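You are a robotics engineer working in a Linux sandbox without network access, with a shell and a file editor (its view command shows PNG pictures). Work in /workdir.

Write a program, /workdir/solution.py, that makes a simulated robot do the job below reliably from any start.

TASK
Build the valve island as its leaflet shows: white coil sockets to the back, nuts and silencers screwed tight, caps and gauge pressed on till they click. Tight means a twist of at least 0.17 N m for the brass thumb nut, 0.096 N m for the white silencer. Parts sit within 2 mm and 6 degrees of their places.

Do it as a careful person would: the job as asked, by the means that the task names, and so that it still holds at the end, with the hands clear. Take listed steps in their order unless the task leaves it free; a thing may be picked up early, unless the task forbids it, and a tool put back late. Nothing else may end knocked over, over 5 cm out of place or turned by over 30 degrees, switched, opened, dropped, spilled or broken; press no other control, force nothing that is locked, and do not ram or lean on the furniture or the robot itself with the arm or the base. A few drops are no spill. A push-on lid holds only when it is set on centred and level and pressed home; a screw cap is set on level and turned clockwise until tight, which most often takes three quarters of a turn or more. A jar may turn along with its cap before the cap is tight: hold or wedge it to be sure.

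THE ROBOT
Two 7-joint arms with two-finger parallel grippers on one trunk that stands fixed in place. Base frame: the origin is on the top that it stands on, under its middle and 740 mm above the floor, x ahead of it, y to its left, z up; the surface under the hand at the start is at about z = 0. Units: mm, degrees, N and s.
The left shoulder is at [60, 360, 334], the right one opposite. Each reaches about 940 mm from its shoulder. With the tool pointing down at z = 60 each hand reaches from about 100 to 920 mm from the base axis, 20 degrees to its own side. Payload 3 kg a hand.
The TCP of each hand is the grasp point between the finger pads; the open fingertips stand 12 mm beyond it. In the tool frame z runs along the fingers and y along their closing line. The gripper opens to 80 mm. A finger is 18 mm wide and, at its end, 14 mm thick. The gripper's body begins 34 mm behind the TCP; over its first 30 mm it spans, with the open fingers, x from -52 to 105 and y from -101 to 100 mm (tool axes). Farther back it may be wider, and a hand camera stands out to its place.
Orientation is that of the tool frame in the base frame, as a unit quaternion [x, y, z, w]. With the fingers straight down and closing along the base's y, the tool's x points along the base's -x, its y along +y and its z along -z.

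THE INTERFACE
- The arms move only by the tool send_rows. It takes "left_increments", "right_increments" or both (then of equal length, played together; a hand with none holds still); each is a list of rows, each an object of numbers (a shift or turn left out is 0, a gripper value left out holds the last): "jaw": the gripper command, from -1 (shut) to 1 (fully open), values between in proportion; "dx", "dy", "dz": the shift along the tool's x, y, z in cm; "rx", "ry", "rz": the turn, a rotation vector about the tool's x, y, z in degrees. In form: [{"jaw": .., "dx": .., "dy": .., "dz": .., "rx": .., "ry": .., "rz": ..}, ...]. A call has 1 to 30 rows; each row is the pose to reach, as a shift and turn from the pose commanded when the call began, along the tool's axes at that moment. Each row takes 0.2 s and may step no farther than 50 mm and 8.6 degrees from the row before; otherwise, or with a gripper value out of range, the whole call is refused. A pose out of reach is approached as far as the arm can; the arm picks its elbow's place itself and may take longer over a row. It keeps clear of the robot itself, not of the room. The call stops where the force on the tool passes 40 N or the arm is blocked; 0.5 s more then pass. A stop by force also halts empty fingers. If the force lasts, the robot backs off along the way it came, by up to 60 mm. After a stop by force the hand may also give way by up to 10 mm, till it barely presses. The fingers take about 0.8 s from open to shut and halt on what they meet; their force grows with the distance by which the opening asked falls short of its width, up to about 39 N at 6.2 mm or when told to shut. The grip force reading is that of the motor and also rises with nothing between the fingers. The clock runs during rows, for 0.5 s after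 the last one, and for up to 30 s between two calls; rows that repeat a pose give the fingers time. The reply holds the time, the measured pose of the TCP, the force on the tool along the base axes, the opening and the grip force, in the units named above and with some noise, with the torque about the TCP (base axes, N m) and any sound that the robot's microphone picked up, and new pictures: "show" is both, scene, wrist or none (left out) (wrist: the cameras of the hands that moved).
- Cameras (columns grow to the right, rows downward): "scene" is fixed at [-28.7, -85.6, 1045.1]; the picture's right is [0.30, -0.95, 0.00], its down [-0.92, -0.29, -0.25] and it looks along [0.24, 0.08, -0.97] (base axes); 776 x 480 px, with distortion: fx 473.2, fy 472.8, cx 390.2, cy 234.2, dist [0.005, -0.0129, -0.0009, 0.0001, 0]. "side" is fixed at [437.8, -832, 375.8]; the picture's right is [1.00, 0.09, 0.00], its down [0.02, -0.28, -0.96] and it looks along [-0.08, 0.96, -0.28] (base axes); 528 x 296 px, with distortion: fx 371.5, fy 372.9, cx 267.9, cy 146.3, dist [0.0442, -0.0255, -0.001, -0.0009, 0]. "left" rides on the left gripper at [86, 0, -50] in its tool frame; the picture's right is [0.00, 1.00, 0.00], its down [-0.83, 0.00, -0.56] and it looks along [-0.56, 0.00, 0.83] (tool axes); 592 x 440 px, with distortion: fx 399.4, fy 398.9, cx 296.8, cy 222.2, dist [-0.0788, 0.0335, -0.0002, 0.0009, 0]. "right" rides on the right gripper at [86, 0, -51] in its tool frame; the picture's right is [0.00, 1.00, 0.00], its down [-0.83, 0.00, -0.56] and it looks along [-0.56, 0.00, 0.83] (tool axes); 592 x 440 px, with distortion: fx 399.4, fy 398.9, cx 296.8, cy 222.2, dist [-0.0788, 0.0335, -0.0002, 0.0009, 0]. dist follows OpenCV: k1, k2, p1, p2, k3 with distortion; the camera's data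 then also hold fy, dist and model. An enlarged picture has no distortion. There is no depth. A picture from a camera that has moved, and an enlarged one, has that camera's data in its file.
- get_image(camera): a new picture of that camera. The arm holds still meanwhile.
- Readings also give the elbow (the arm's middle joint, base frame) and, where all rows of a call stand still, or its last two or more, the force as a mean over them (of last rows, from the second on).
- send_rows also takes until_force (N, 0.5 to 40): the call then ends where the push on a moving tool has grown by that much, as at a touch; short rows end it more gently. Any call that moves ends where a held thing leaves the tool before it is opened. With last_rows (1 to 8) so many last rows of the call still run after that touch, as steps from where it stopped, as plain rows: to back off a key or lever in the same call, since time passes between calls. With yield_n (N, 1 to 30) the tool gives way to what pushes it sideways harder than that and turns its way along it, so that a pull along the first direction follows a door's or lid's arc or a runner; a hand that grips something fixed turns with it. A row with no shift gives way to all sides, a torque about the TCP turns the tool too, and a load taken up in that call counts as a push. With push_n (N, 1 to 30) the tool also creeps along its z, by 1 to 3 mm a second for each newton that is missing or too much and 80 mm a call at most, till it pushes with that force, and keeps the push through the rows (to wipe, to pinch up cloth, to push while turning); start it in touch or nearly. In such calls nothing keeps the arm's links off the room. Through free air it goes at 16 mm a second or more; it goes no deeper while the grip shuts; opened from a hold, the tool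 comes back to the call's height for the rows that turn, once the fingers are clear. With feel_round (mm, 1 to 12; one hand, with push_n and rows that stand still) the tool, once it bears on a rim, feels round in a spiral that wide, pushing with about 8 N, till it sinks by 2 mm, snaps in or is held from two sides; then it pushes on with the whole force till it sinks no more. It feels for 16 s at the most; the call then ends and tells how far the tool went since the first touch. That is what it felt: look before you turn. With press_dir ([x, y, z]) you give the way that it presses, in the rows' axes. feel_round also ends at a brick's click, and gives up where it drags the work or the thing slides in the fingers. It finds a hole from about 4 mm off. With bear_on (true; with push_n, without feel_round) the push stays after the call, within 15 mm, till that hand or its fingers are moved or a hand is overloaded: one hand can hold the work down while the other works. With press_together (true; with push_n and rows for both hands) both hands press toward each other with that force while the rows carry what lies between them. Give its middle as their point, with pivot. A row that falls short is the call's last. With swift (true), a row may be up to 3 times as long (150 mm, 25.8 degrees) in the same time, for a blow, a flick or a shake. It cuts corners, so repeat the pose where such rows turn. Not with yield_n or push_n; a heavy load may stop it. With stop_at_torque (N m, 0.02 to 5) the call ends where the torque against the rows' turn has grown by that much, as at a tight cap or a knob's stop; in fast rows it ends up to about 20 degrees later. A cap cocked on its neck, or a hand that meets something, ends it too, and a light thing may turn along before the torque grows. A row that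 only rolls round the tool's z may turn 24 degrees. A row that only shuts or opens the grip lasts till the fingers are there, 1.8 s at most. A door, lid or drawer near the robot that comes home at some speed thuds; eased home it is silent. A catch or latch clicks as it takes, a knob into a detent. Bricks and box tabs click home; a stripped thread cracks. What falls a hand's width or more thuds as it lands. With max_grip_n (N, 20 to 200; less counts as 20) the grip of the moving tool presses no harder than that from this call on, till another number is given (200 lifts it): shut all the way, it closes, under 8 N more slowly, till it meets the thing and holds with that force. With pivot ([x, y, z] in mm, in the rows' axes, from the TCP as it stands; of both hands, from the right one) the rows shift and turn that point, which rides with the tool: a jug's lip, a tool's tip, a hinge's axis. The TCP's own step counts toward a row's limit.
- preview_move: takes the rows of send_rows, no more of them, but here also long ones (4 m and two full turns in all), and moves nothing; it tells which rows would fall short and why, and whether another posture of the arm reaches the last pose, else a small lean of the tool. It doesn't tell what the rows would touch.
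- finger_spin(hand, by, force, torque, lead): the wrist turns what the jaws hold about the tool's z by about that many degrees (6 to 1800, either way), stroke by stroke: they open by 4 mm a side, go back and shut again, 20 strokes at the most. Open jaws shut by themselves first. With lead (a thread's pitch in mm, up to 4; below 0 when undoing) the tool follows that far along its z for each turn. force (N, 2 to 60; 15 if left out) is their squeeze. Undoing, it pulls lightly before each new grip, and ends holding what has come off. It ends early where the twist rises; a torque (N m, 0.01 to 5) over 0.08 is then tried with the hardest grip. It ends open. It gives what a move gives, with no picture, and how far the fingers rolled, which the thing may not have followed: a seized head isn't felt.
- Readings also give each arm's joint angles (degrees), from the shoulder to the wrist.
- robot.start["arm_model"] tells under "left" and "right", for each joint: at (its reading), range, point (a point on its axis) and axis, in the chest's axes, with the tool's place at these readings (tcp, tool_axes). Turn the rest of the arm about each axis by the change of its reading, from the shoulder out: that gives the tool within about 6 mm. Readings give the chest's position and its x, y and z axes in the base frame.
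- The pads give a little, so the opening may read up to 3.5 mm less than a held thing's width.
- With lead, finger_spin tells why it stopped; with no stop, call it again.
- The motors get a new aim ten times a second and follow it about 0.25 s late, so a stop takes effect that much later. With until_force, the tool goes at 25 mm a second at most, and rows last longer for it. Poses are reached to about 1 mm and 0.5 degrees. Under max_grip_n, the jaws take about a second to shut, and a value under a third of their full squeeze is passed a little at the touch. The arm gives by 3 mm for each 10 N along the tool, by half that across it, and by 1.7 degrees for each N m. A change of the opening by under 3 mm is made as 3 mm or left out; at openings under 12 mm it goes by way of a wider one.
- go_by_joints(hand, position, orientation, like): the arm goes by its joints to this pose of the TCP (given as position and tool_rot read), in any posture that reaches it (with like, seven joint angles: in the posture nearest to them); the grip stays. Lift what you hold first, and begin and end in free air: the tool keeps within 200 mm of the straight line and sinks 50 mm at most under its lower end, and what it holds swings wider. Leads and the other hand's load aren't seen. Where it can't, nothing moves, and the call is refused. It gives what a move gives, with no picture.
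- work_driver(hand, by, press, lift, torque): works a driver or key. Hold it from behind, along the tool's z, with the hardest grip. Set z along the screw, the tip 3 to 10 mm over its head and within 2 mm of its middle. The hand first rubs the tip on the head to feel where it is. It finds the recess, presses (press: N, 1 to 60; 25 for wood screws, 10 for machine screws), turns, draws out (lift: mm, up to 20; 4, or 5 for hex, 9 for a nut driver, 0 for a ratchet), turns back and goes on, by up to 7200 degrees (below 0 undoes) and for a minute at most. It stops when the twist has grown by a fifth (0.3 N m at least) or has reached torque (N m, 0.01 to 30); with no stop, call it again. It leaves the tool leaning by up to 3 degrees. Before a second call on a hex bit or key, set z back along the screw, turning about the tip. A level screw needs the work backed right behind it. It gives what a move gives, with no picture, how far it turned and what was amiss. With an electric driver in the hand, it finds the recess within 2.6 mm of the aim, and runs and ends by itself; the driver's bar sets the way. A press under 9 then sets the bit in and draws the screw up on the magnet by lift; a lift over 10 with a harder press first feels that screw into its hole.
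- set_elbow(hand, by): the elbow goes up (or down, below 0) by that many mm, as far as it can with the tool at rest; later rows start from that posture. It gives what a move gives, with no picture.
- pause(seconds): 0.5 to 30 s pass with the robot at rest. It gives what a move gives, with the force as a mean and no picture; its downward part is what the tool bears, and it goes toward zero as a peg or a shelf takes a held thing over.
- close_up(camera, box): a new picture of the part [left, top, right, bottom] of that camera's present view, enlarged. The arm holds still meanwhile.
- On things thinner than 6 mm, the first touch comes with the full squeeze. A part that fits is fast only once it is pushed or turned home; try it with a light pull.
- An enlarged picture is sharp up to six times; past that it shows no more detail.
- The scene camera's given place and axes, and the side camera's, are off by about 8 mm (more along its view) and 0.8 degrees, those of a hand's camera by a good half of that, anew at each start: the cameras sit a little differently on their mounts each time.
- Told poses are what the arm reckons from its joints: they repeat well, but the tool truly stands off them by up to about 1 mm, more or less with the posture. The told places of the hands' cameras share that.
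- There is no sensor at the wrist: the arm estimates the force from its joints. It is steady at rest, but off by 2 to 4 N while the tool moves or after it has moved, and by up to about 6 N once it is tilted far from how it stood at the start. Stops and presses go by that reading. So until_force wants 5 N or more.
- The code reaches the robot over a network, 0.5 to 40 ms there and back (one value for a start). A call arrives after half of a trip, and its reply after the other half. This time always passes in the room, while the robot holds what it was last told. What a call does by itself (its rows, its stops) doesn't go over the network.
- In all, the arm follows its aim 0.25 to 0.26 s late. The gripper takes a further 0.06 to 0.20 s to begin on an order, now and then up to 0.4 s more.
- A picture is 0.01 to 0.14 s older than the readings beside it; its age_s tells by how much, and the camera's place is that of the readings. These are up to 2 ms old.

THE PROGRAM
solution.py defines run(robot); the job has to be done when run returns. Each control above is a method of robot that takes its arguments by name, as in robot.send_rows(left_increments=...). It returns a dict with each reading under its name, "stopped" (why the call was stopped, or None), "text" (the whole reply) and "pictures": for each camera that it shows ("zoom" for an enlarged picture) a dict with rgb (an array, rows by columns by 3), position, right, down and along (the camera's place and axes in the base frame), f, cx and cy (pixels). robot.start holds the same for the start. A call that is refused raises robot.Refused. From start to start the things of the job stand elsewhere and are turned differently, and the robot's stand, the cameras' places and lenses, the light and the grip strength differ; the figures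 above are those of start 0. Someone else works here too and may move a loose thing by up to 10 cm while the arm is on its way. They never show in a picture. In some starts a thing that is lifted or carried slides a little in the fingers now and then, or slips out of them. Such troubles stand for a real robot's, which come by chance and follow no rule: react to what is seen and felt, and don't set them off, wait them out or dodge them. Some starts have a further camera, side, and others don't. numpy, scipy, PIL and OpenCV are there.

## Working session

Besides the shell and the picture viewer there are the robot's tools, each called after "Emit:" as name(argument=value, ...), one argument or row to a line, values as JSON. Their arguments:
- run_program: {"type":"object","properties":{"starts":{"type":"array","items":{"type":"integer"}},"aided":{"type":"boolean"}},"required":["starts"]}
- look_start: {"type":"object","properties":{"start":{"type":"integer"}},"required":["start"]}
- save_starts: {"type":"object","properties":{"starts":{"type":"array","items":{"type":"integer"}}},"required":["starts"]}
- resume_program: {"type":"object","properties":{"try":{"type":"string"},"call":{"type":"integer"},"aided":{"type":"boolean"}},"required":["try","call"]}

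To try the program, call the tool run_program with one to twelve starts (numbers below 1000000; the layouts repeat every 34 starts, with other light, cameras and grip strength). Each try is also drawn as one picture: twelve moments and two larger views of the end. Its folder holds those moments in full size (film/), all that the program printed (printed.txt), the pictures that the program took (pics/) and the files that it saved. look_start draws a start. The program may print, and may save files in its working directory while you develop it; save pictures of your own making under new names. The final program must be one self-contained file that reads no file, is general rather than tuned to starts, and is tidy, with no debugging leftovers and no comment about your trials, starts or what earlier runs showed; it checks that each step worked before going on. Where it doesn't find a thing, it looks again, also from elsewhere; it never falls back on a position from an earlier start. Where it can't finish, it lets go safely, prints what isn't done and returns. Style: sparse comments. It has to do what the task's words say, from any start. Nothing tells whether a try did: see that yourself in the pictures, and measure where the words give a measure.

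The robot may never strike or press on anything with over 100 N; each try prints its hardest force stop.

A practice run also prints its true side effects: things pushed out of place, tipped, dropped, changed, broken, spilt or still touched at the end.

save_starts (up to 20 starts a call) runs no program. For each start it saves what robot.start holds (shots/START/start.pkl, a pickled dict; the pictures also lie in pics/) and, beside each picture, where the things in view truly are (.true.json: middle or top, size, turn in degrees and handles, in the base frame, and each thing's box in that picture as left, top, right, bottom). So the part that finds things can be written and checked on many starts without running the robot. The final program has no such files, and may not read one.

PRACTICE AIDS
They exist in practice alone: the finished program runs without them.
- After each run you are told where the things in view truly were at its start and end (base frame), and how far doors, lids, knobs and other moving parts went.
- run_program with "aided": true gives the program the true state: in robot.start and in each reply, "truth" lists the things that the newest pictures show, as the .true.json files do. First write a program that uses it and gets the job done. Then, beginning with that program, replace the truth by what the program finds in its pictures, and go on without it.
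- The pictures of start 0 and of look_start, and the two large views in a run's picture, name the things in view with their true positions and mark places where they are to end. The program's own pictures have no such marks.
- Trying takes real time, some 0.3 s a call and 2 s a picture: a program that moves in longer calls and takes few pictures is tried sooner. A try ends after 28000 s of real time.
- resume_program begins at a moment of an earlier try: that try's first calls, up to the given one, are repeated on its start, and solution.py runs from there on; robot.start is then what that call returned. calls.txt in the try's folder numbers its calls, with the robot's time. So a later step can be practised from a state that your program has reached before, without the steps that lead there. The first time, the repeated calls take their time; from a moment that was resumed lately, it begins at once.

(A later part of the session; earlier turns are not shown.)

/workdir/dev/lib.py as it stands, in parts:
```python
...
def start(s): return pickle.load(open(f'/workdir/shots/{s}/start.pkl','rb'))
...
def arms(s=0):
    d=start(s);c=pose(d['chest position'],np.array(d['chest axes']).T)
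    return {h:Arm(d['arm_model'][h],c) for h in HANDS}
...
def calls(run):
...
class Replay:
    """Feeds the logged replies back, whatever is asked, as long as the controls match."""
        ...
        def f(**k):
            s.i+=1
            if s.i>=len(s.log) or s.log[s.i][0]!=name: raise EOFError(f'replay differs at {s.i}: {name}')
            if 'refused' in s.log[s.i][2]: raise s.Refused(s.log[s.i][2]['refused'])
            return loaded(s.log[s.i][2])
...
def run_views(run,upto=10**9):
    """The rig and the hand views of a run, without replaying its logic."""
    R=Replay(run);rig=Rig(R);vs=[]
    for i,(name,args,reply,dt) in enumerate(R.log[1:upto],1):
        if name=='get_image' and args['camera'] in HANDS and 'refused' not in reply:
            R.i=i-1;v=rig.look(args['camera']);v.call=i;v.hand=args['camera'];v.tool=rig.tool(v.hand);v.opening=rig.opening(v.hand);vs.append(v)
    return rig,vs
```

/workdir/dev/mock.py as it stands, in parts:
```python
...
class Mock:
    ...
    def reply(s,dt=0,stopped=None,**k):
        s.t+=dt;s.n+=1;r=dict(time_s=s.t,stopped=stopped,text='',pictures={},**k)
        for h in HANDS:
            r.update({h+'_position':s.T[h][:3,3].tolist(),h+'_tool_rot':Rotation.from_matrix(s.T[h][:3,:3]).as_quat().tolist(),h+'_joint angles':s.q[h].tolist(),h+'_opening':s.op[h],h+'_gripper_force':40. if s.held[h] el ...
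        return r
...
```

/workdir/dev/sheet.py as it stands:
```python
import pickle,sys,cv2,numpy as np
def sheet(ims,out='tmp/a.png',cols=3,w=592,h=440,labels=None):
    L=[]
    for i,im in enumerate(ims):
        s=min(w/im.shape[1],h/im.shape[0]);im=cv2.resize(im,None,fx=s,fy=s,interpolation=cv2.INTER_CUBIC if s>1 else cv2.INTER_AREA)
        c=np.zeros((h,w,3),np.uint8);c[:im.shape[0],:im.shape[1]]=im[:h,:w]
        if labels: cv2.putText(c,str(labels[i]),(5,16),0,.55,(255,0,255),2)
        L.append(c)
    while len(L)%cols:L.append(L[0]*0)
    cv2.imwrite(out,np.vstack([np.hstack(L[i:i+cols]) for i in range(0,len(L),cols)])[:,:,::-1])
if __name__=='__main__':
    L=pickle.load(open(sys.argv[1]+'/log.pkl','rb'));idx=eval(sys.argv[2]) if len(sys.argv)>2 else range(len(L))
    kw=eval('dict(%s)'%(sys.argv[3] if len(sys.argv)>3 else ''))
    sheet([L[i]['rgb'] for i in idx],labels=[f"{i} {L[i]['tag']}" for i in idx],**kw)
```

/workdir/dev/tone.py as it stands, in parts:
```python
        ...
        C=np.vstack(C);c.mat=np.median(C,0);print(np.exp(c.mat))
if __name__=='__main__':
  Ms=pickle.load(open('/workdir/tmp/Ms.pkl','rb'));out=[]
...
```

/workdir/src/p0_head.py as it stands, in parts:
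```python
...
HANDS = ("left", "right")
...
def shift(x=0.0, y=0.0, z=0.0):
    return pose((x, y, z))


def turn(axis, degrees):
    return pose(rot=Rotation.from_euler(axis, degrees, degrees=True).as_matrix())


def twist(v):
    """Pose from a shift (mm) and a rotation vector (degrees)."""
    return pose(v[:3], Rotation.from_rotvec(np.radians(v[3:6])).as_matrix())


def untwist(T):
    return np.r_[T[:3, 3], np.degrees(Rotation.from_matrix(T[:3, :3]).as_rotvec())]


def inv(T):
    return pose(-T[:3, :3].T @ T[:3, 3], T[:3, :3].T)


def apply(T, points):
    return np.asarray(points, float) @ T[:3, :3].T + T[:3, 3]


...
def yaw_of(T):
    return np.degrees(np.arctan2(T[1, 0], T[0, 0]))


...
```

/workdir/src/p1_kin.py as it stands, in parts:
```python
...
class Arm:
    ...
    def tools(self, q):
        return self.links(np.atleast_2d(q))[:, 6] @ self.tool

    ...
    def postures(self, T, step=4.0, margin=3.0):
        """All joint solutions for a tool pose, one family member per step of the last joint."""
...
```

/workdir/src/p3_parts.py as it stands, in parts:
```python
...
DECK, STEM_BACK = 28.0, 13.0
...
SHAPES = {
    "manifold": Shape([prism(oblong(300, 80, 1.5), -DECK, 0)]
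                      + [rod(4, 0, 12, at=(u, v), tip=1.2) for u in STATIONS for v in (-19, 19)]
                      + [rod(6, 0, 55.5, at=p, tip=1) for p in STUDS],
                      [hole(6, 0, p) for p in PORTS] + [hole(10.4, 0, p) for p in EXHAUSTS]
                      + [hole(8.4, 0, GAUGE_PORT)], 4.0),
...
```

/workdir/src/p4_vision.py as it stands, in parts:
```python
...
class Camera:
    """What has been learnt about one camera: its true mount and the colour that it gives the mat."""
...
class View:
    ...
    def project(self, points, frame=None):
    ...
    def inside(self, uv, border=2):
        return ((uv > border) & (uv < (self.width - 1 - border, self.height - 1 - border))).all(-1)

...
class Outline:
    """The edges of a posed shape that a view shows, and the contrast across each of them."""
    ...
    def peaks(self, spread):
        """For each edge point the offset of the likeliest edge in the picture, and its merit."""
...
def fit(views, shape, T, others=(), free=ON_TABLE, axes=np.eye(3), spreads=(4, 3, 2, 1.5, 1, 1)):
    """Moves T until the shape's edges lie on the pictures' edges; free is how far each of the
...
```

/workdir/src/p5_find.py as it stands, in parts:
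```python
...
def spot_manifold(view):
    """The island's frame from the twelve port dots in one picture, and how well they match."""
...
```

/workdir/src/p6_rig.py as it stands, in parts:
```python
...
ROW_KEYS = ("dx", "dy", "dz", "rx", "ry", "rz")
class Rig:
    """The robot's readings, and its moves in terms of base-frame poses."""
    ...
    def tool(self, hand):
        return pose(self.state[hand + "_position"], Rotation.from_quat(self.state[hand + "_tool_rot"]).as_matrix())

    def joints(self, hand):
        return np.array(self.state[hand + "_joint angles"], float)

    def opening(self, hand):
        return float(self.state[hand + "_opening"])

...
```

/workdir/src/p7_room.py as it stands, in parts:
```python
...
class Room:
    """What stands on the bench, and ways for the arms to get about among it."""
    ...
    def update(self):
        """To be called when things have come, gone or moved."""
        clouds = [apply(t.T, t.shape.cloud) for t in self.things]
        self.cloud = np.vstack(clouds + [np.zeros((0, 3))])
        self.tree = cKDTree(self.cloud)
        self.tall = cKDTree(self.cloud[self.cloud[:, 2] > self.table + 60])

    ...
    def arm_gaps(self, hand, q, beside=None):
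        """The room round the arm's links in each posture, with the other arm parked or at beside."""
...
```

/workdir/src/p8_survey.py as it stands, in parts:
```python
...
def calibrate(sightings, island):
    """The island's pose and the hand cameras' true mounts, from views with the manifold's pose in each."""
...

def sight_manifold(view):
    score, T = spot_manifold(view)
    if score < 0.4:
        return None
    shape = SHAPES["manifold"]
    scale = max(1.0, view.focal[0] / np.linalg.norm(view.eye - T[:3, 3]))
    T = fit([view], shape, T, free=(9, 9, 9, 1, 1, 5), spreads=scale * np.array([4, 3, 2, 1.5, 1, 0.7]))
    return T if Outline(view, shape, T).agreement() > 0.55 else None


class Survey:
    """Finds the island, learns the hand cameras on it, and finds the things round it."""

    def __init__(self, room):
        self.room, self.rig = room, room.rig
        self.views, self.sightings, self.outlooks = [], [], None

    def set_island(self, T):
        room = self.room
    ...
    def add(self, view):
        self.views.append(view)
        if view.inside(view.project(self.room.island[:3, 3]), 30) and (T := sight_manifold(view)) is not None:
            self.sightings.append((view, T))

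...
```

View /workdir/tmp/a3.png

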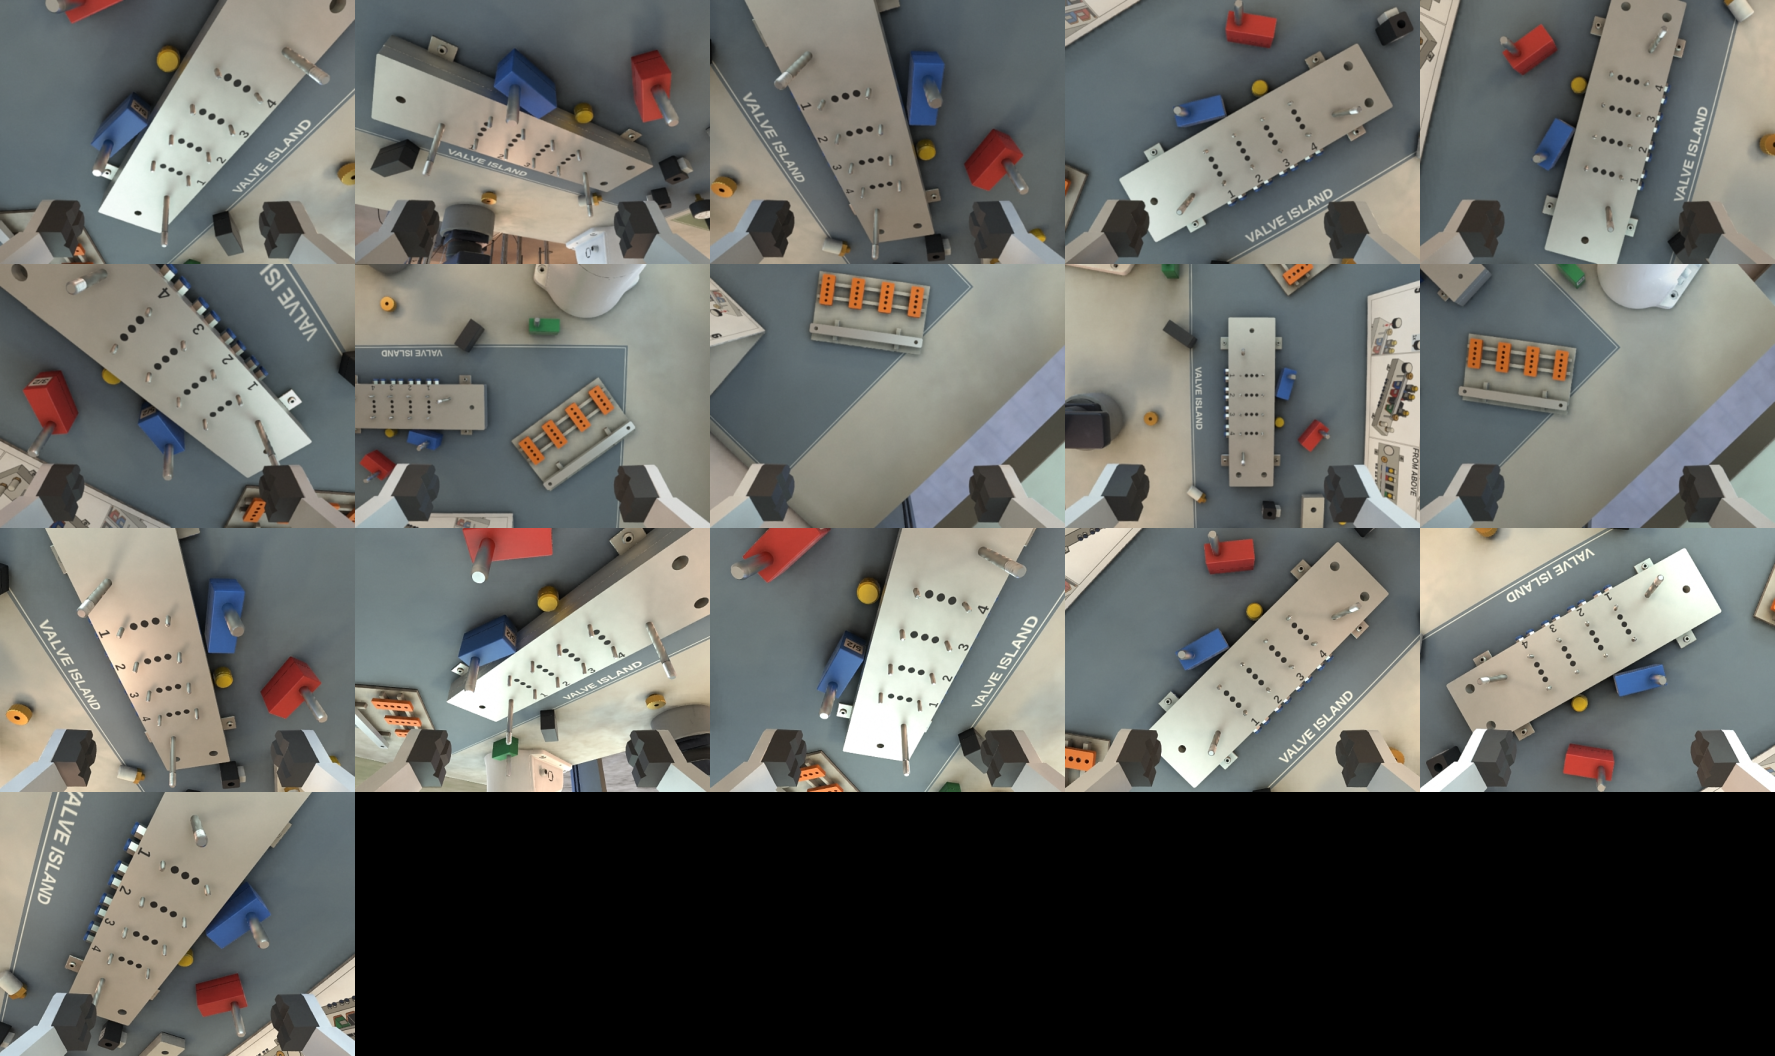

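View /workdir/tmp/a4.png

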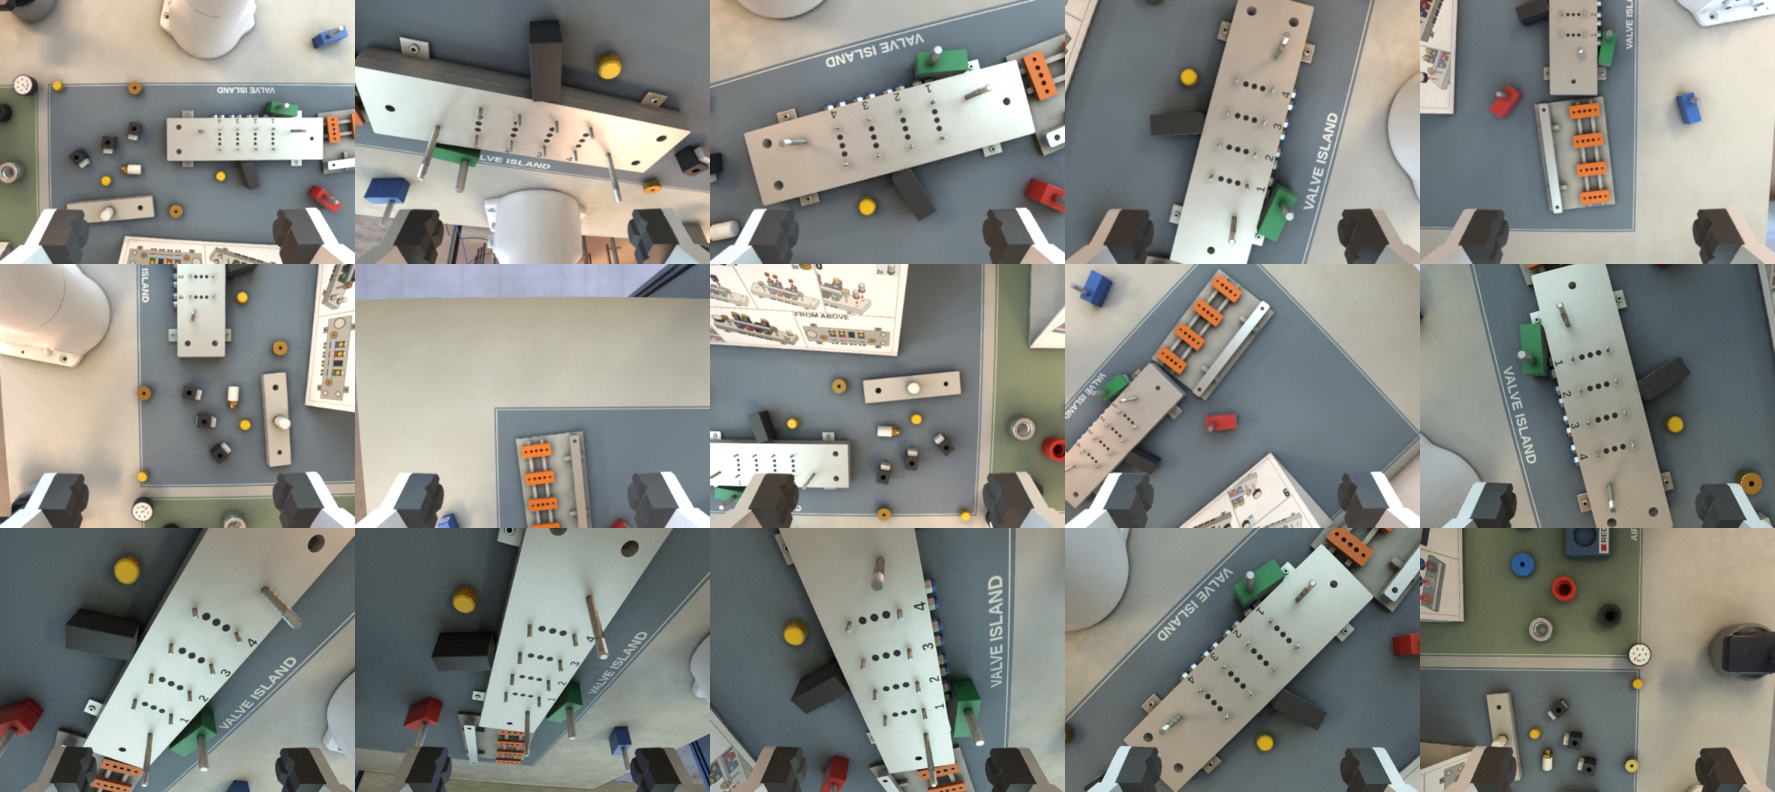

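```bash
cd /workdir && python3 - <<'EOF'
import re
p='src/p8_survey.py';s=open(p).read()
a=s.index('def sight_manifold');b=s.index('class Survey')
s=s[:a]+'''def sight_manifold(view, expected=None):
    """The manifold's pose as this view has it; the port pattern alone leaves the station and the scale open."""
    score, T = spot_manifold(view)
    if score < 0.4:
        return None
    guesses = [T @ shift(u) for u in (-34, 0, 34)]
    if expected is not None:
        guesses = [G for G in guesses if np.linalg.norm((G - expected)[:2, 3]) < 22]
    shape, ray, found = SHAPES["manifold"], view.eye - T[:3, 3], []
    spreads = max(1.0, view.focal[0] / np.linalg.norm(ray)) * np.array([3, 2, 1.5, 1, 0.7])
    for G in guesses:
        for rise in (-8, 0, 8):
            T = fit([view], shape, shift(*(rise * ray / ray[2])) @ G, free=(9, 9, 9, 1, 1, 5), spreads=spreads)
            found.append((Outline(view, shape, T).agreement(), T))
    agreement, T = max(found, key=lambda f: f[0], default=(0, None))
    return T if agreement > 0.5 else None


'''+s[b:]
s=s.replace('''        if view.inside(view.project(self.room.island[:3, 3]), 30) and (T := sight_manifold(view)) is not None:
            self.sightings.append((view, T))''','''        island = self.room.island
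        if view.inside(view.project(island[:3, 3]), 30) and (T := sight_manifold(view, island)) is not None:
            self.sightings.append((view, T))''')
open(p,'w').write(s)
EOF
cat > dev/t1.py <<'EOF'
from lib import *
for s in (0,3,4,7,9,12,16,25):
    rig,vs=run_views(f'006_start{s}');t=time.time()
    I=sight_manifold(View(rig.robot.start['pictures']['scene'],Camera()))
    if I is None: print('no scene');I=sight_manifold(vs[0])
    S=[(v,T) for v in vs if v.inside(v.project(I[:3,3]),30) and (T:=sight_manifold(v,I)) is not None]
    print(s,untwist(I)[[0,1,2,5]],[(v.hand[0],round(Outline(v,SHAPES['manifold'],T).agreement(),2)) for v,T in S],sum(v.inside(v.project(I[:3,3]),30) for v in vs))
    M,miss=calibrate(S,shift(*I[:2,3],DECK)@turn('z',yaw_of(I)));print('  ',untwist(M),round(miss,3),[untwist(c.fix) for c in rig.cameras.values()],round(time.time()-t,1))
    print('  ',np.array([untwist(inv(M)@fit([v],SHAPES['manifold'],M,free=(3,3,3,.3,.3,1),spreads=(2,1.5,1)))[:3] for v,T in S]).T.round(1).tolist())
EOF
cd dev && python3 t1.py
```

```text
0 [293.16  29.71  35.04 -89.63] [('l', 0.83), ('l', 0.89), ('l', 0.93), ('l', 0.94), ('l', 0.9), ('l', 0.82), ('l', 0.95), ('r', 0.85), ('r', 0.86), ('r', 0.86), ('r', 0.86), ('r', 0.86), ('r', 0.76), ('r', 0.69)] 15
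   [293.05  30.56  29.42   0.     0.13 -90.12] 0.596 [array([ 2.  ,  4.52, -3.12, -0.17, -0.11, -0.39]), array([-0.95,  2.43, -1.09,  0.16, -0.35,  0.18])] 4.3
   [[-0.2, -0.2, 0.4, -0.5, 0.2, 0.9, 0.1, -0.3, -0.0, 0.1, -0.7, -0.2, -0.2, 0.5], [0.3, 0.6, 0.6, 0.9, 1.0, 0.6, 0.3, -0.3, -0.4, -0.4, -1.0, -0.6, -0.8, 0.3], [-0.3, -0.1, -0.4, -0.3, -0.4, -1.3, 0.1, 0.3, -0.5, 0.6, 1.1, 0.5, -0.2, 1.4]]
3 [313.    41.09  29.58 -90.41] [('l', 0.91), ('l', 0.86), ('l', 0.92), ('r', 0.85)] 14
   [293.52  29.25  27.73  -0.08   0.07 -89.94] 0.172 [array([ 2.37,  2.5 , -4.34,  0.18,  0.18, -0.25]), array([-2.94,  1.69, -2.72, -0.1 , -0.07, -0.3 ])] 2.8
   [[0.0, 0.0, -0.1, 0.0], [-0.0, -0.1, 0.0, -0.0], [-0.1, -0.1, 0.3, 0.0]]
no scene
4 [291.5  428.99  31.6  -89.75] [('l', 0.89), ('l', 0.82), ('l', 0.91), ('l', 0.9), ('l', 0.8), ('l', 0.71), ('r', 0.93), ('r', 0.9), ('r', 0.89), ('r', 0.93), ('r', 0.92)] 11
   [292.84 429.59  29.69   0.05   0.09 -90.03] 0.674 [array([-2.65,  1.01,  0.35,  0.02,  0.37,  0.2 ]), array([-2.11, -5.19, -2.26,  0.03, -0.33, -0.32])] 3.2
   [[0.5, 0.2, 1.0, -0.2, 0.6, 0.8, -1.1, -0.1, -0.3, -0.5, -0.4], [-0.1, -0.6, 0.0, -0.1, -0.7, -0.6, 0.4, 0.4, 0.6, 0.2, 0.6], [2.1, -0.7, -0.5, 0.2, 0.1, -1.5, 0.7, 0.0, 0.0, 0.1, 0.6]]
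7 [293.52 -47.33  25.13 -89.18] [('l', 0.89), ('l', 0.66), ('l', 0.86), ('l', 0.65), ('l', 0.76), ('l', 0.82), ('r', 0.88), ('r', 0.64), ('r', 0.67), ('r', 0.68), ('r', 0.94), ('r', 0.8), ('r', 0.67), ('r', 0.64)] 16
   [291.63 -58.43  29.04   1.28  -0.46 -90.19] 6.03 [array([-13.43,  -2.11,  -5.83,   0.19,   2.48,  -0.83]), array([ 8.4 ,  3.66, -9.  ,  1.71, -2.34, -0.26])] 5.1
   [[-0.4, 0.6, 0.9, -0.5, -2.2, 2.7, 0.3, -0.5, 0.0, 0.3, -0.3, 0.4, -1.5, -2.3], [-0.9, -0.4, -0.4, -0.0, 1.1, -0.8, 0.4, 0.3, -0.5, -0.0, -0.6, 0.5, 0.7, -1.1], [-1.1, -0.6, 2.1, 0.1, 2.5, -4.6, 0.9, 0.2, -1.3, 0.7, 2.2, -0.1, 0.5, -0.0]]
9 [304.14 -71.41  19.57 -89.5 ] [('l', 0.93), ('l', 0.91), ('l', 0.91), ('l', 0.9), ('l', 0.95), ('l', 0.93), ('r', 0.93), ('r', 0.91), ('r', 0.95), ('r', 0.96), ('r', 0.96), ('r', 0.88), ('r', 0.82), ('r', 0.96)] 14
   [293.44 -69.76  28.55  -0.11  -0.   -90.14] 0.527 [array([-2.2 ,  5.81,  4.55, -0.17, -0.47,  0.22]), array([-1.09, -3.52,  1.34, -0.21,  0.07,  0.06])] 3.9
   [[0.6, -0.1, 0.4, 0.3, 0.5, 0.8, 0.2, -0.7, -0.7, -0.1, -0.2, -0.0, -0.5, -0.4], [0.4, 1.2, 0.3, 0.8, 0.8, 0.1, -0.8, -0.8, -0.5, -0.4, -0.7, -0.3, 0.1, -0.4], [0.6, 0.1, 0.7, 0.6, 0.5, 0.5, -0.4, -0.3, 0.1, -0.1, -0.3, -0.2, 0.0, 0.1]]
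12 [244.14  75.79  38.55 -89.33] [('l', 0.91), ('l', 0.83), ('l', 0.89), ('l', 0.9), ('l', 0.92), ('l', 0.8), ('l', 0.79), ('l', 0.87), ('r', 0.87), ('r', 0.89), ('r', 0.9), ('r', 0.93), ('r', 0.92), ('r', 0.9)] 14
   [243.3   80.41  28.37   0.04  -0.1  -89.74] 0.695 [array([-2.74,  0.66,  3.37,  0.43,  0.59, -0.34]), array([-2.03,  0.68, -1.82, -0.15, -0.04, -0.01])] 4.0
   [[0.0, -0.4, -0.7, -1.0, -0.7, -0.3, 0.2, 0.5, 0.2, 0.2, -0.0, 0.5, 0.3, 0.3], [0.5, 1.4, 0.9, 0.6, 0.6, 0.4, -0.8, 0.4, -0.6, -1.1, -1.0, -0.7, -1.1, -0.4], [0.8, -0.1, 0.8, 1.2, 0.6, 0.5, -0.6, 0.5, 0.0, 0.1, -0.4, 0.1, 0.1, -0.4]]
16 [285.04 129.06  41.34 -89.88] [('l', 0.93), ('l', 0.85), ('l', 0.88), ('l', 0.9), ('l', 0.92), ('l', 0.92), ('l', 0.74), ('l', 0.93), ('l', 0.83), ('r', 0.88), ('r', 0.86), ('r', 0.96), ('r', 0.95), ('r', 0.89)] 15
   [293.24 130.72  27.92   0.06   0.07 -89.92] 0.458 [array([-0.7 ,  2.48,  8.72,  0.31,  0.04, -0.01]), array([ 3.99,  3.33, -4.72,  0.17,  0.12, -0.27])] 4.5
   [[0.0, -0.1, 0.0, -0.4, 0.2, 0.1, 0.4, 1.4, -0.7, -0.5, 0.1, -0.1, -0.3, 0.1], [0.1, 0.2, -0.2, 0.4, 0.3, 0.2, 0.5, -0.2, -0.0, -0.5, -0.6, -0.3, -0.4, 0.1], [0.3, 0.0, -0.5, 0.4, 0.2, 0.1, -0.8, 0.4, 0.2, -0.1, 0.1, 0.4, 0.2, -0.0]]
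25 [282.06 -72.97  24.39 -90.2 ] [('l', 0.91), ('l', 0.93), ('l', 0.86), ('l', 0.94), ('l', 0.94), ('l', 0.92), ('l', 0.8), ('l', 0.81), ('r', 0.88), ('r', 0.9), ('r', 0.94), ('r', 0.92), ('r', 0.95), ('r', 0.84), ('r', 0.91)] 16
   [292.13 -70.17  28.02   0.    -0.05 -89.96] 0.322 [array([ 1.34, -1.27, -0.05,  0.04,  0.61, -0.44]), array([ 5.66, -0.21,  0.68,  0.18,  0.14,  0.19])] 4.9
   [[-0.3, -0.3, -0.1, -0.4, -0.0, -0.3, 0.2, 0.4, 0.2, 0.1, 0.3, 0.3, 0.1, 0.3, 0.5], [0.0, -0.1, -0.3, -0.3, -0.0, 0.0, 0.4, 0.2, 0.1, 0.2, 0.3, 0.2, -0.1, 0.3, 0.2], [-0.3, -0.1, -0.2, 0.1, 0.0, -0.6, -0.7, -0.6, 0.3, 0.2, 0.0, -0.1, 0.3, -0.0, 1.0]]
```

```bash
cd /workdir && cat > dev/t2.py <<'EOF'
from lib import *
import os
def data(s):
    f=f'/workdir/tmp/sight{s}.pkl'
    rig,vs=run_views(f'006_start{s}');L=rig.robot.log
    if os.path.exists(f): Ts=pickle.load(open(f,'rb'))
    else: Ts=[sight_manifold(v) for v in vs];pickle.dump(Ts,open(f,'wb'))
    S=[(v,T) for v,T in zip(vs,Ts) if T is not None];med=np.median([T[:3,3] for v,T in S],0)
    for v in vs: v.q=np.array(L[v.call][2][v.hand+'_joint angles'])
    return rig,[(v,T) for v,T in S if np.linalg.norm(T[:3,3]-med)<18],med
def cal(rig,S,med,mode):
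    D=[]
    for view,T in S:
        o=Outline(view,SHAPES['manifold'],T,(),3.0);offset,merit=o.peaks(1.0);good=(merit>.55)&(abs(offset)<1)&(o.own[:,2]>-.1)
        w=np.sqrt(o.weight[good]/o.weight[good].sum())*np.linalg.norm(view.eye-T[:3,3])/view.focal[0]
        D.append((view,o.own[good],o.normal[good],(o.uv+offset[:,None]*o.normal)[good],w/.05))
    I=shift(*med)@turn('z',-90);ex={'none':[],'base':[1]*3,'base6':[1]*3+[.15]*3,'joint':[.15]*7,'both':[.15]*7+[1]*3,'f':[.15]*7+[.01]}[mode];n=6+len(ex)
    prior=np.r_[[30,30,30,.15,.15,5],np.tile([8,8,8,.7,.7,.7]+ex,2)]
    def mis(x):
        T=I@twist(x[:6]);out=[x/prior]
        for v,own,nm,seen,w in D:
            y=x[6+n*HANDS.index(v.hand):][:n];F=v.told@twist(y[:6]);f0=v.focal
            if mode=='base':F=shift(*y[6:])@F
            if mode=='base6':F=I@twist(y[6:])@inv(I)@F
            if mode in('joint','both','f'):
                a,b=rig.arms[v.hand].tools(np.array([v.q,v.q+y[6:13]]));F=b@inv(a)@F
                if mode=='both':F=shift(*y[13:])@F
                if mode=='f':v.focal=f0*(1+y[13])
            out.append(w*((v.project(apply(T,own),F)-seen)*nm).sum(1));v.focal=f0
        return np.concatenate(out)
    x=least_squares(mis,np.zeros(len(prior))).x;r=mis(x)[len(x):]
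    return .05*np.sqrt((r**2).sum()/len(D)),x[6:].reshape(2,-1),untwist(I@twist(x[:6]))
if __name__=='__main__':
  for s in (0,3,4,7,9,12,16,25):
    rig,S,med=data(s);print(s,len(S),[(m,round(cal(rig,S,med,m)[0],2)) for m in('none','base','base6','joint','both','f')])
    r=cal(rig,S,med,'joint');print(r[1],r[2])
EOF
cd dev && python3 t2.py
```

```text
Traceback (most recent call last):
  File "/workdir/dev/t2.py", line 35, in <module>
    rig,S,med=data(s);print(s,len(S),[(m,round(cal(rig,S,med,m)[0],2)) for m in('none','base','base6','joint','both','f')])
              ~~~~^^^
  File "/workdir/dev/t2.py", line 9, in data
    for v in vs: v.q=np.array(L[v.call][2][v.hand+'_joint angles'])
                              ~~~~~~~~~~~~^^^^^^^^^^^^^^^^^^^^^^^^
KeyError: 'left_joint angles'
```

```bash
cd /workdir && python3 - <<'EOF'
import sys;sys.path.insert(0,'dev')
from lib import *
L=calls('006_start0')
for i in (7,8): print(L[i][0],{k:v for k,v in L[i][2].items() if k!='pictures'} if i==8 else L[i][2]['text'])
print(L[-1][2])
EOF
```

```text
go_by_joints time_s: 15.0
left_position: [286.2, 3.8, 143.5]
left_tool_rot: [-0.61, 0.792, 0.001, 0.001]
left_wrist_force: [-0.7, -1.2, -0.1]
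left_wrist_torque: [0.15, 0.05, -0.07]
left_opening: 80.0
left_gripper_force: 0.0
left_joint angles: [-35.8, 50.7, 88.0, 146.4, -67.0, 57.3, -181.9]
left_elbow: [308.0, 436.8, 532.0]
right_position: [330.7, -449.9, 499.7]
right_tool_rot: [0.001, 1.0, -0.001, -0.001]
right_wrist_force: [1.2, -2.1, 1.1]
right_wrist_torque: [0.1, 0.16, 0.04]
right_opening: 80.0
right_gripper_force: 0.1
right_joint angles: [-16.8, -48.5, -0.9, 135.6, -0.8, 92.9, -17.4]
right_elbow: [-115.0, -308.9, 605.0]
chest position: [-0.0, -0.1, 334.1]
chest axes: [[1.0, 0.0, 0.0], [0.0, 1.0, 0.0], [0.0, 0.0, 1.0]]
get_image {'stopped': None, 'text': 'taken', 'taken': ''}
{'stopped': None, 'text': "right hand would fall short: row 1 (row 1: the arm would meet the robot's body; short by 401.0 mm and 90.0 degrees; another posture of the arm reaches the last pose)", 'right hand would fall short': "row 1 (row 1: the arm would meet the robot's body; short by 401.0 mm and 90.0 degrees; another posture of the arm reaches the last pose)", 'pictures': {}}
```

```bash
cd /workdir && python3 - <<'EOF'
p='dev/lib.py';s=open(p).read()
s=s.replace("v.opening=rig.opening(v.hand);vs.append(v)\n","v.opening=rig.opening(v.hand);v.q=rig.joints(v.hand);vs.append(v)\n        elif name!='get_image': rig.state.update({k:x for k,x in reply.items() if k!='pictures'})\n")
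open(p,'w').write(s)
p='dev/t2.py';s=open(p).read()
s=s.replace("    for v in vs: v.q=np.array(L[v.call][2][v.hand+'_joint angles'])\n","")
open(p,'w').write(s)
EOF
rm -f tmp/sight*.pkl; cd dev && python3 t2.py
```

```text
0 14 [('none', np.float64(0.59)), ('base', np.float64(0.31)), ('base6', np.float64(0.3)), ('joint', np.float64(0.28)), ('both', np.float64(0.28)), ('f', np.float64(0.28))]
[[ 1.63  3.99 -2.65 -0.24  0.04 -0.57  0.08  0.02  0.04  0.01  0.07  0.03  0.02]
 [-1.55  1.22 -0.16 -0.06 -0.18  0.08 -0.03  0.04 -0.03  0.01 -0.07 -0.02 -0.01]] [292.79  30.26  28.43   0.03   0.09 -89.97]
3 8 [('none', np.float64(0.37)), ('base', np.float64(0.3)), ('base6', np.float64(0.3)), ('joint', np.float64(0.25)), ('both', np.float64(0.25)), ('f', np.float64(0.25))]
[[ 2.67  2.46 -4.81  0.1   0.17 -0.25  0.11 -0.06 -0.2   0.07 -0.09  0.03  0.02]
 [-3.09  1.08 -3.62 -0.14  0.13 -0.28 -0.08 -0.06  0.01 -0.01 -0.    0.05 -0.02]] [293.67  30.1   28.26  -0.01   0.09 -89.9 ]
4 12 [('none', np.float64(0.66)), ('base', np.float64(0.45)), ('base6', np.float64(0.45)), ('joint', np.float64(0.41)), ('both', np.float64(0.41)), ('f', np.float64(0.4))]
[[-1.41 -1.06  2.89 -0.17  0.12 -0.05 -0.08 -0.09  0.16 -0.06 -0.04  0.   -0.01]
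 [-4.5  -5.32 -1.2   0.05  0.2  -0.49 -0.04  0.02  0.02  0.16  0.12 -0.01 -0.02]] [292.7  429.41  27.32   0.     0.04 -89.85]
7 14 [('none', np.float64(0.56)), ('base', np.float64(0.35)), ('base6', np.float64(0.34)), ('joint', np.float64(0.32)), ('both', np.float64(0.31)), ('f', np.float64(0.32))]
[[ 1.92 -3.43 -4.76 -0.23  0.05 -0.02 -0.1  -0.03 -0.03 -0.2   0.07 -0.    0.02]
 [-3.95  2.38  5.66 -0.42  0.87 -0.28 -0.29 -0.    0.18 -0.01  0.07 -0.03 -0.04]] [293.82 -70.98  28.06   0.03  -0.2  -90.1 ]
9 15 [('none', np.float64(0.53)), ('base', np.float64(0.23)), ('base6', np.float64(0.22)), ('joint', np.float64(0.22)), ('both', np.float64(0.21)), ('f', np.float64(0.22))]
[[-3.03  4.77  5.31 -0.46 -0.26 -0.02  0.06 -0.01  0.02  0.07 -0.    0.04 -0.  ]
 [-0.98 -3.51  0.87 -0.19  0.03 -0.14 -0.11  0.11  0.08 -0.02 -0.01 -0.03 -0.  ]] [292.99 -69.84  28.11  -0.01   0.02 -89.97]
12 15 [('none', np.float64(0.68)), ('base', np.float64(0.32)), ('base6', np.float64(0.32)), ('joint', np.float64(0.3)), ('both', np.float64(0.3)), ('f', np.float64(0.29))]
[[-2.93  0.18  3.4   0.2   0.62 -0.26  0.16 -0.03  0.06  0.01  0.02  0.09  0.03]
 [-2.08  1.37 -2.16  0.03 -0.04  0.17  0.   -0.03 -0.01 -0.01  0.03 -0.04 -0.  ]] [242.65  80.56  28.8    0.07   0.05 -89.99]
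16 15 [('none', np.float64(0.45)), ('base', np.float64(0.4)), ('base6', np.float64(0.4)), ('joint', np.float64(0.33)), ('both', np.float64(0.32)), ('f', np.float64(0.32))]
[[-0.75  3.27  7.21  0.4   0.05 -0.12 -0.12 -0.01  0.19  0.11  0.04  0.03 -0.  ]
 [ 3.58  3.8  -5.1   0.24  0.18 -0.37  0.01  0.01  0.04 -0.05  0.04  0.03 -0.02]] [292.54 131.28  28.67   0.06   0.2  -89.79]
25 15 [('none', np.float64(0.32)), ('base', np.float64(0.26)), ('base6', np.float64(0.26)), ('joint', np.float64(0.26)), ('both', np.float64(0.24)), ('f', np.float64(0.26))]
[[ 1.59 -1.13  0.04  0.09  0.52 -0.37 -0.04 -0.01  0.02 -0.02 -0.04  0.    0.06]
 [ 5.81  0.    0.78  0.24  0.11  0.21  0.15  0.   -0.14 -0.03 -0.   -0.01  0.01]] [292.36 -70.04  28.11  -0.    -0.04 -89.98]
```

```bash
cd /workdir && cat > dev/t3.py <<'EOF'
from lib import *
R=[]
for s in(0,7,9,12,16,25):
    r=Replay(f'006_start{s}');rig=Rig(r);room=Room(rig)
    for n,a,rep,d in r.log[1:]:
        if n=='preview_move':
            k=list(a)[0];h=k.split('_')[0];row=a[k][0];T=rig.tool(h)@twist(np.array([row[x] for x in ROW_KEYS])*(10,10,10,1,1,1))
            q=rig.arms[h].postures(T,6.);g=room.arm_gaps(h,q).max();t=rep['text']
            ok='short' not in t or 'another posture of the arm reaches' in t
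            R.append((g,ok,h,T[:2,3],t[-110:]))
        else: rig.state.update({k:x for k,x in rep.items() if k!='pictures'})
R.sort(key=lambda r:r[0])
for lo in range(-45,25,10): print(lo,[int(r[1]) for r in R if lo<=r[0]<lo+10])
for r in R[::-1]:
    if not r[1] and r[0]>0: print(round(r[0]),r[2],r[3].round(),r[4])
EOF
cd dev && python3 t3.py | cut -c1-220 | head -40
```

```text
-45 [0, 0, 0, 0, 0, 0, 0, 0, 0, 0, 0, 0, 0, 0, 0, 0, 0, 0, 0, 0, 0, 0, 0, 0, 0, 0]
-35 [0, 0, 0, 0, 0, 0, 0, 0, 0, 0, 0, 0, 0, 0, 0, 0, 0, 0, 0, 0, 0, 0, 0, 0, 0, 0, 0, 0, 0, 0, 0, 0]
-25 [0, 0, 0, 0, 0, 0, 0, 0, 0, 0, 0, 0, 0, 0, 0, 0, 1, 0, 0, 0, 0, 0, 1, 0, 0, 0, 1, 0, 0, 0, 0, 0]
-15 [0, 0, 0, 0, 0, 0, 0, 0, 0, 1, 1, 0, 0, 0, 0, 1, 0, 0, 0, 1, 1, 1, 0, 0, 0, 1, 1, 1, 1, 0, 0, 1, 0, 0, 0]
-5 [0, 0, 1, 1, 0, 0, 0, 0, 1, 1, 0, 0, 1, 1, 0, 0, 0, 0, 0, 1, 1, 0, 0, 0, 1, 0, 0, 1, 0, 0, 0, 1, 0, 0, 1, 1, 0, 1, 0, 0, 1, 0, 1, 1, 0, 0]
5 [1, 0, 0, 1, 0, 1, 0, 1, 0, 1, 1, 0, 1, 1, 0, 1, 1, 1, 0, 1, 1, 0, 1, 0, 1, 0, 1, 0, 0, 0, 1, 1, 1, 0, 1]
15 [1, 0, 0, 0, 1, 1, 0, 1, 1, 1, 1, 1, 1, 1, 0, 0, 1, 1, 1, 1, 1, 1, 1, 1, 1, 0, 0, 0, 1, 1, 1, 1, 1, 1]
23 right [ 173. -238.] aches the last pose from here; it does with the tool turned by [-10.0, 11.0, 1.0] degrees about the base axes)
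22 right [ 102. -234.] eaches the last pose from here; it does with the tool turned by [-14.0, 1.0, 6.0] degrees about the base axes)
22 right [ 29. 100.] aches the last pose from here; it does with the tool turned by [-4.0, 14.0, -3.0] degrees about the base axes)
19 left [ 136. -193.] aches the last pose from here; it does with the tool turned by [-9.0, 10.0, -5.0] degrees about the base axes)
19 left [ 98. 169.] aches the last pose from here; it does with the tool turned by [4.0, -14.0, -2.0] degrees about the base axes)
17 left [ 28. 155.] aches the last pose from here; it does with the tool turned by [11.0, 10.0, -1.0] degrees about the base axes)
16 left [140. 196.] reaches the last pose from here; it does with the tool turned by [9.0, 12.0, 2.0] degrees about the base axes)
16 right [ 198. -375.] eaches the last pose from here; it does with the tool turned by [-7.0, 29.0, 2.0] degrees about the base axes)
15 left [180. 286.] reaches the last pose from here; it does with the tool turned by [7.0, 29.0, 1.0] degrees about the base axes)
15 right [ 140. -444.] reaches the last pose from here; it does with the tool turned by [2.0, 14.0, 4.0] degrees about the base axes)
13 left [ 191. -214.] aches the last pose from here; it does with the tool turned by [-13.0, -7.0, 0.0] degrees about the base axes)
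12 left [ 192. -192.] aches the last pose from here; it does with the tool turned by [-30.0, -2.0, 1.0] degrees about the base axes)
12 right [ 36. 174.] eaches the last pose from here; it does with the tool turned by [13.0, -7.0, 1.0] degrees about the base axes)
11 left [140. 250.] eaches the last pose from here; it does with the tool turned by [4.0, 27.0, 13.0] degrees about the base axes)
11 left [109. 177.] eaches the last pose from here; it does with the tool turned by [18.0, 24.0, 1.0] degrees about the base axes)
10 left [195. 414.] eaches the last pose from here; it does with the tool turned by [4.0, 14.0, -4.0] degrees about the base axes)
10 left [ 68. 175.] reaches the last pose from here; it does with the tool turned by [15.0, 0.0, 3.0] degrees about the base axes)
9 left [192. 386.] eaches the last pose from here; it does with the tool turned by [-13.0, 7.0, 3.0] degrees about the base axes)
8 right [154. 273.] reaches the last pose from here; it does with the tool turned by [2.0, 30.0, 3.0] degrees about the base axes)
7 left [158. 199.] ches the last pose from here; it does with the tool turned by [-4.0, -13.0, -7.0] degrees about the base axes)
7 right [ 116. -191.] aches the last pose from here; it does with the tool turned by [-27.0, 0.0, 13.0] degrees about the base axes)
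6 left [ 121. -206.] aches the last pose from here; it does with the tool turned by [-13.0, -8.0, 1.0] degrees about the base axes)
5 left [ 33. 195.] eaches the last pose from here; it does with the tool turned by [20.0, 22.0, 0.0] degrees about the base axes)
5 left [ 75. 184.] eaches the last pose from here; it does with the tool turned by [28.0, -9.0, 3.0] degrees about the base axes)
5 right [  39. -151.] eaches the last pose from here; it does with the tool turned by [-14.0, 3.0, 3.0] degrees about the base axes)
5 left [ 132. -186.] aches the last pose from here; it does with the tool turned by [-15.0, 2.0, -1.0] degrees about the base axes)
4 right [ 45. 175.] aches the last pose from here; it does with the tool turned by [14.0, -5.0, -2.0] degrees about the base axes)
4 right [ 22. 152.] eaches the last pose from here; it does with the tool turned by [-13.0, 6.0, 2.0] degrees about the base axes)
4 right [165. 217.] reaches the last pose from here; it does with the tool turned by [14.0, 5.0, 0.0] degrees about the base axes)
3 left [ 48. 202.] eaches the last pose from here; it does with the tool turned by [27.0, 10.0, 8.0] degrees about the base axes)
3 right [ 169. -214.] aches the last pose from here; it does with the tool turned by [-17.0, 24.0, 6.0] degrees about the base axes)
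3 left [191. 274.] aches the last pose from here; it does with the tool turned by [-1.0, 30.0, -3.0] degrees about the base axes)
2 left [173. 271.] aches the last pose from here; it does with the tool turned by [19.0, 22.0, -4.0] degrees about the base axes)
```

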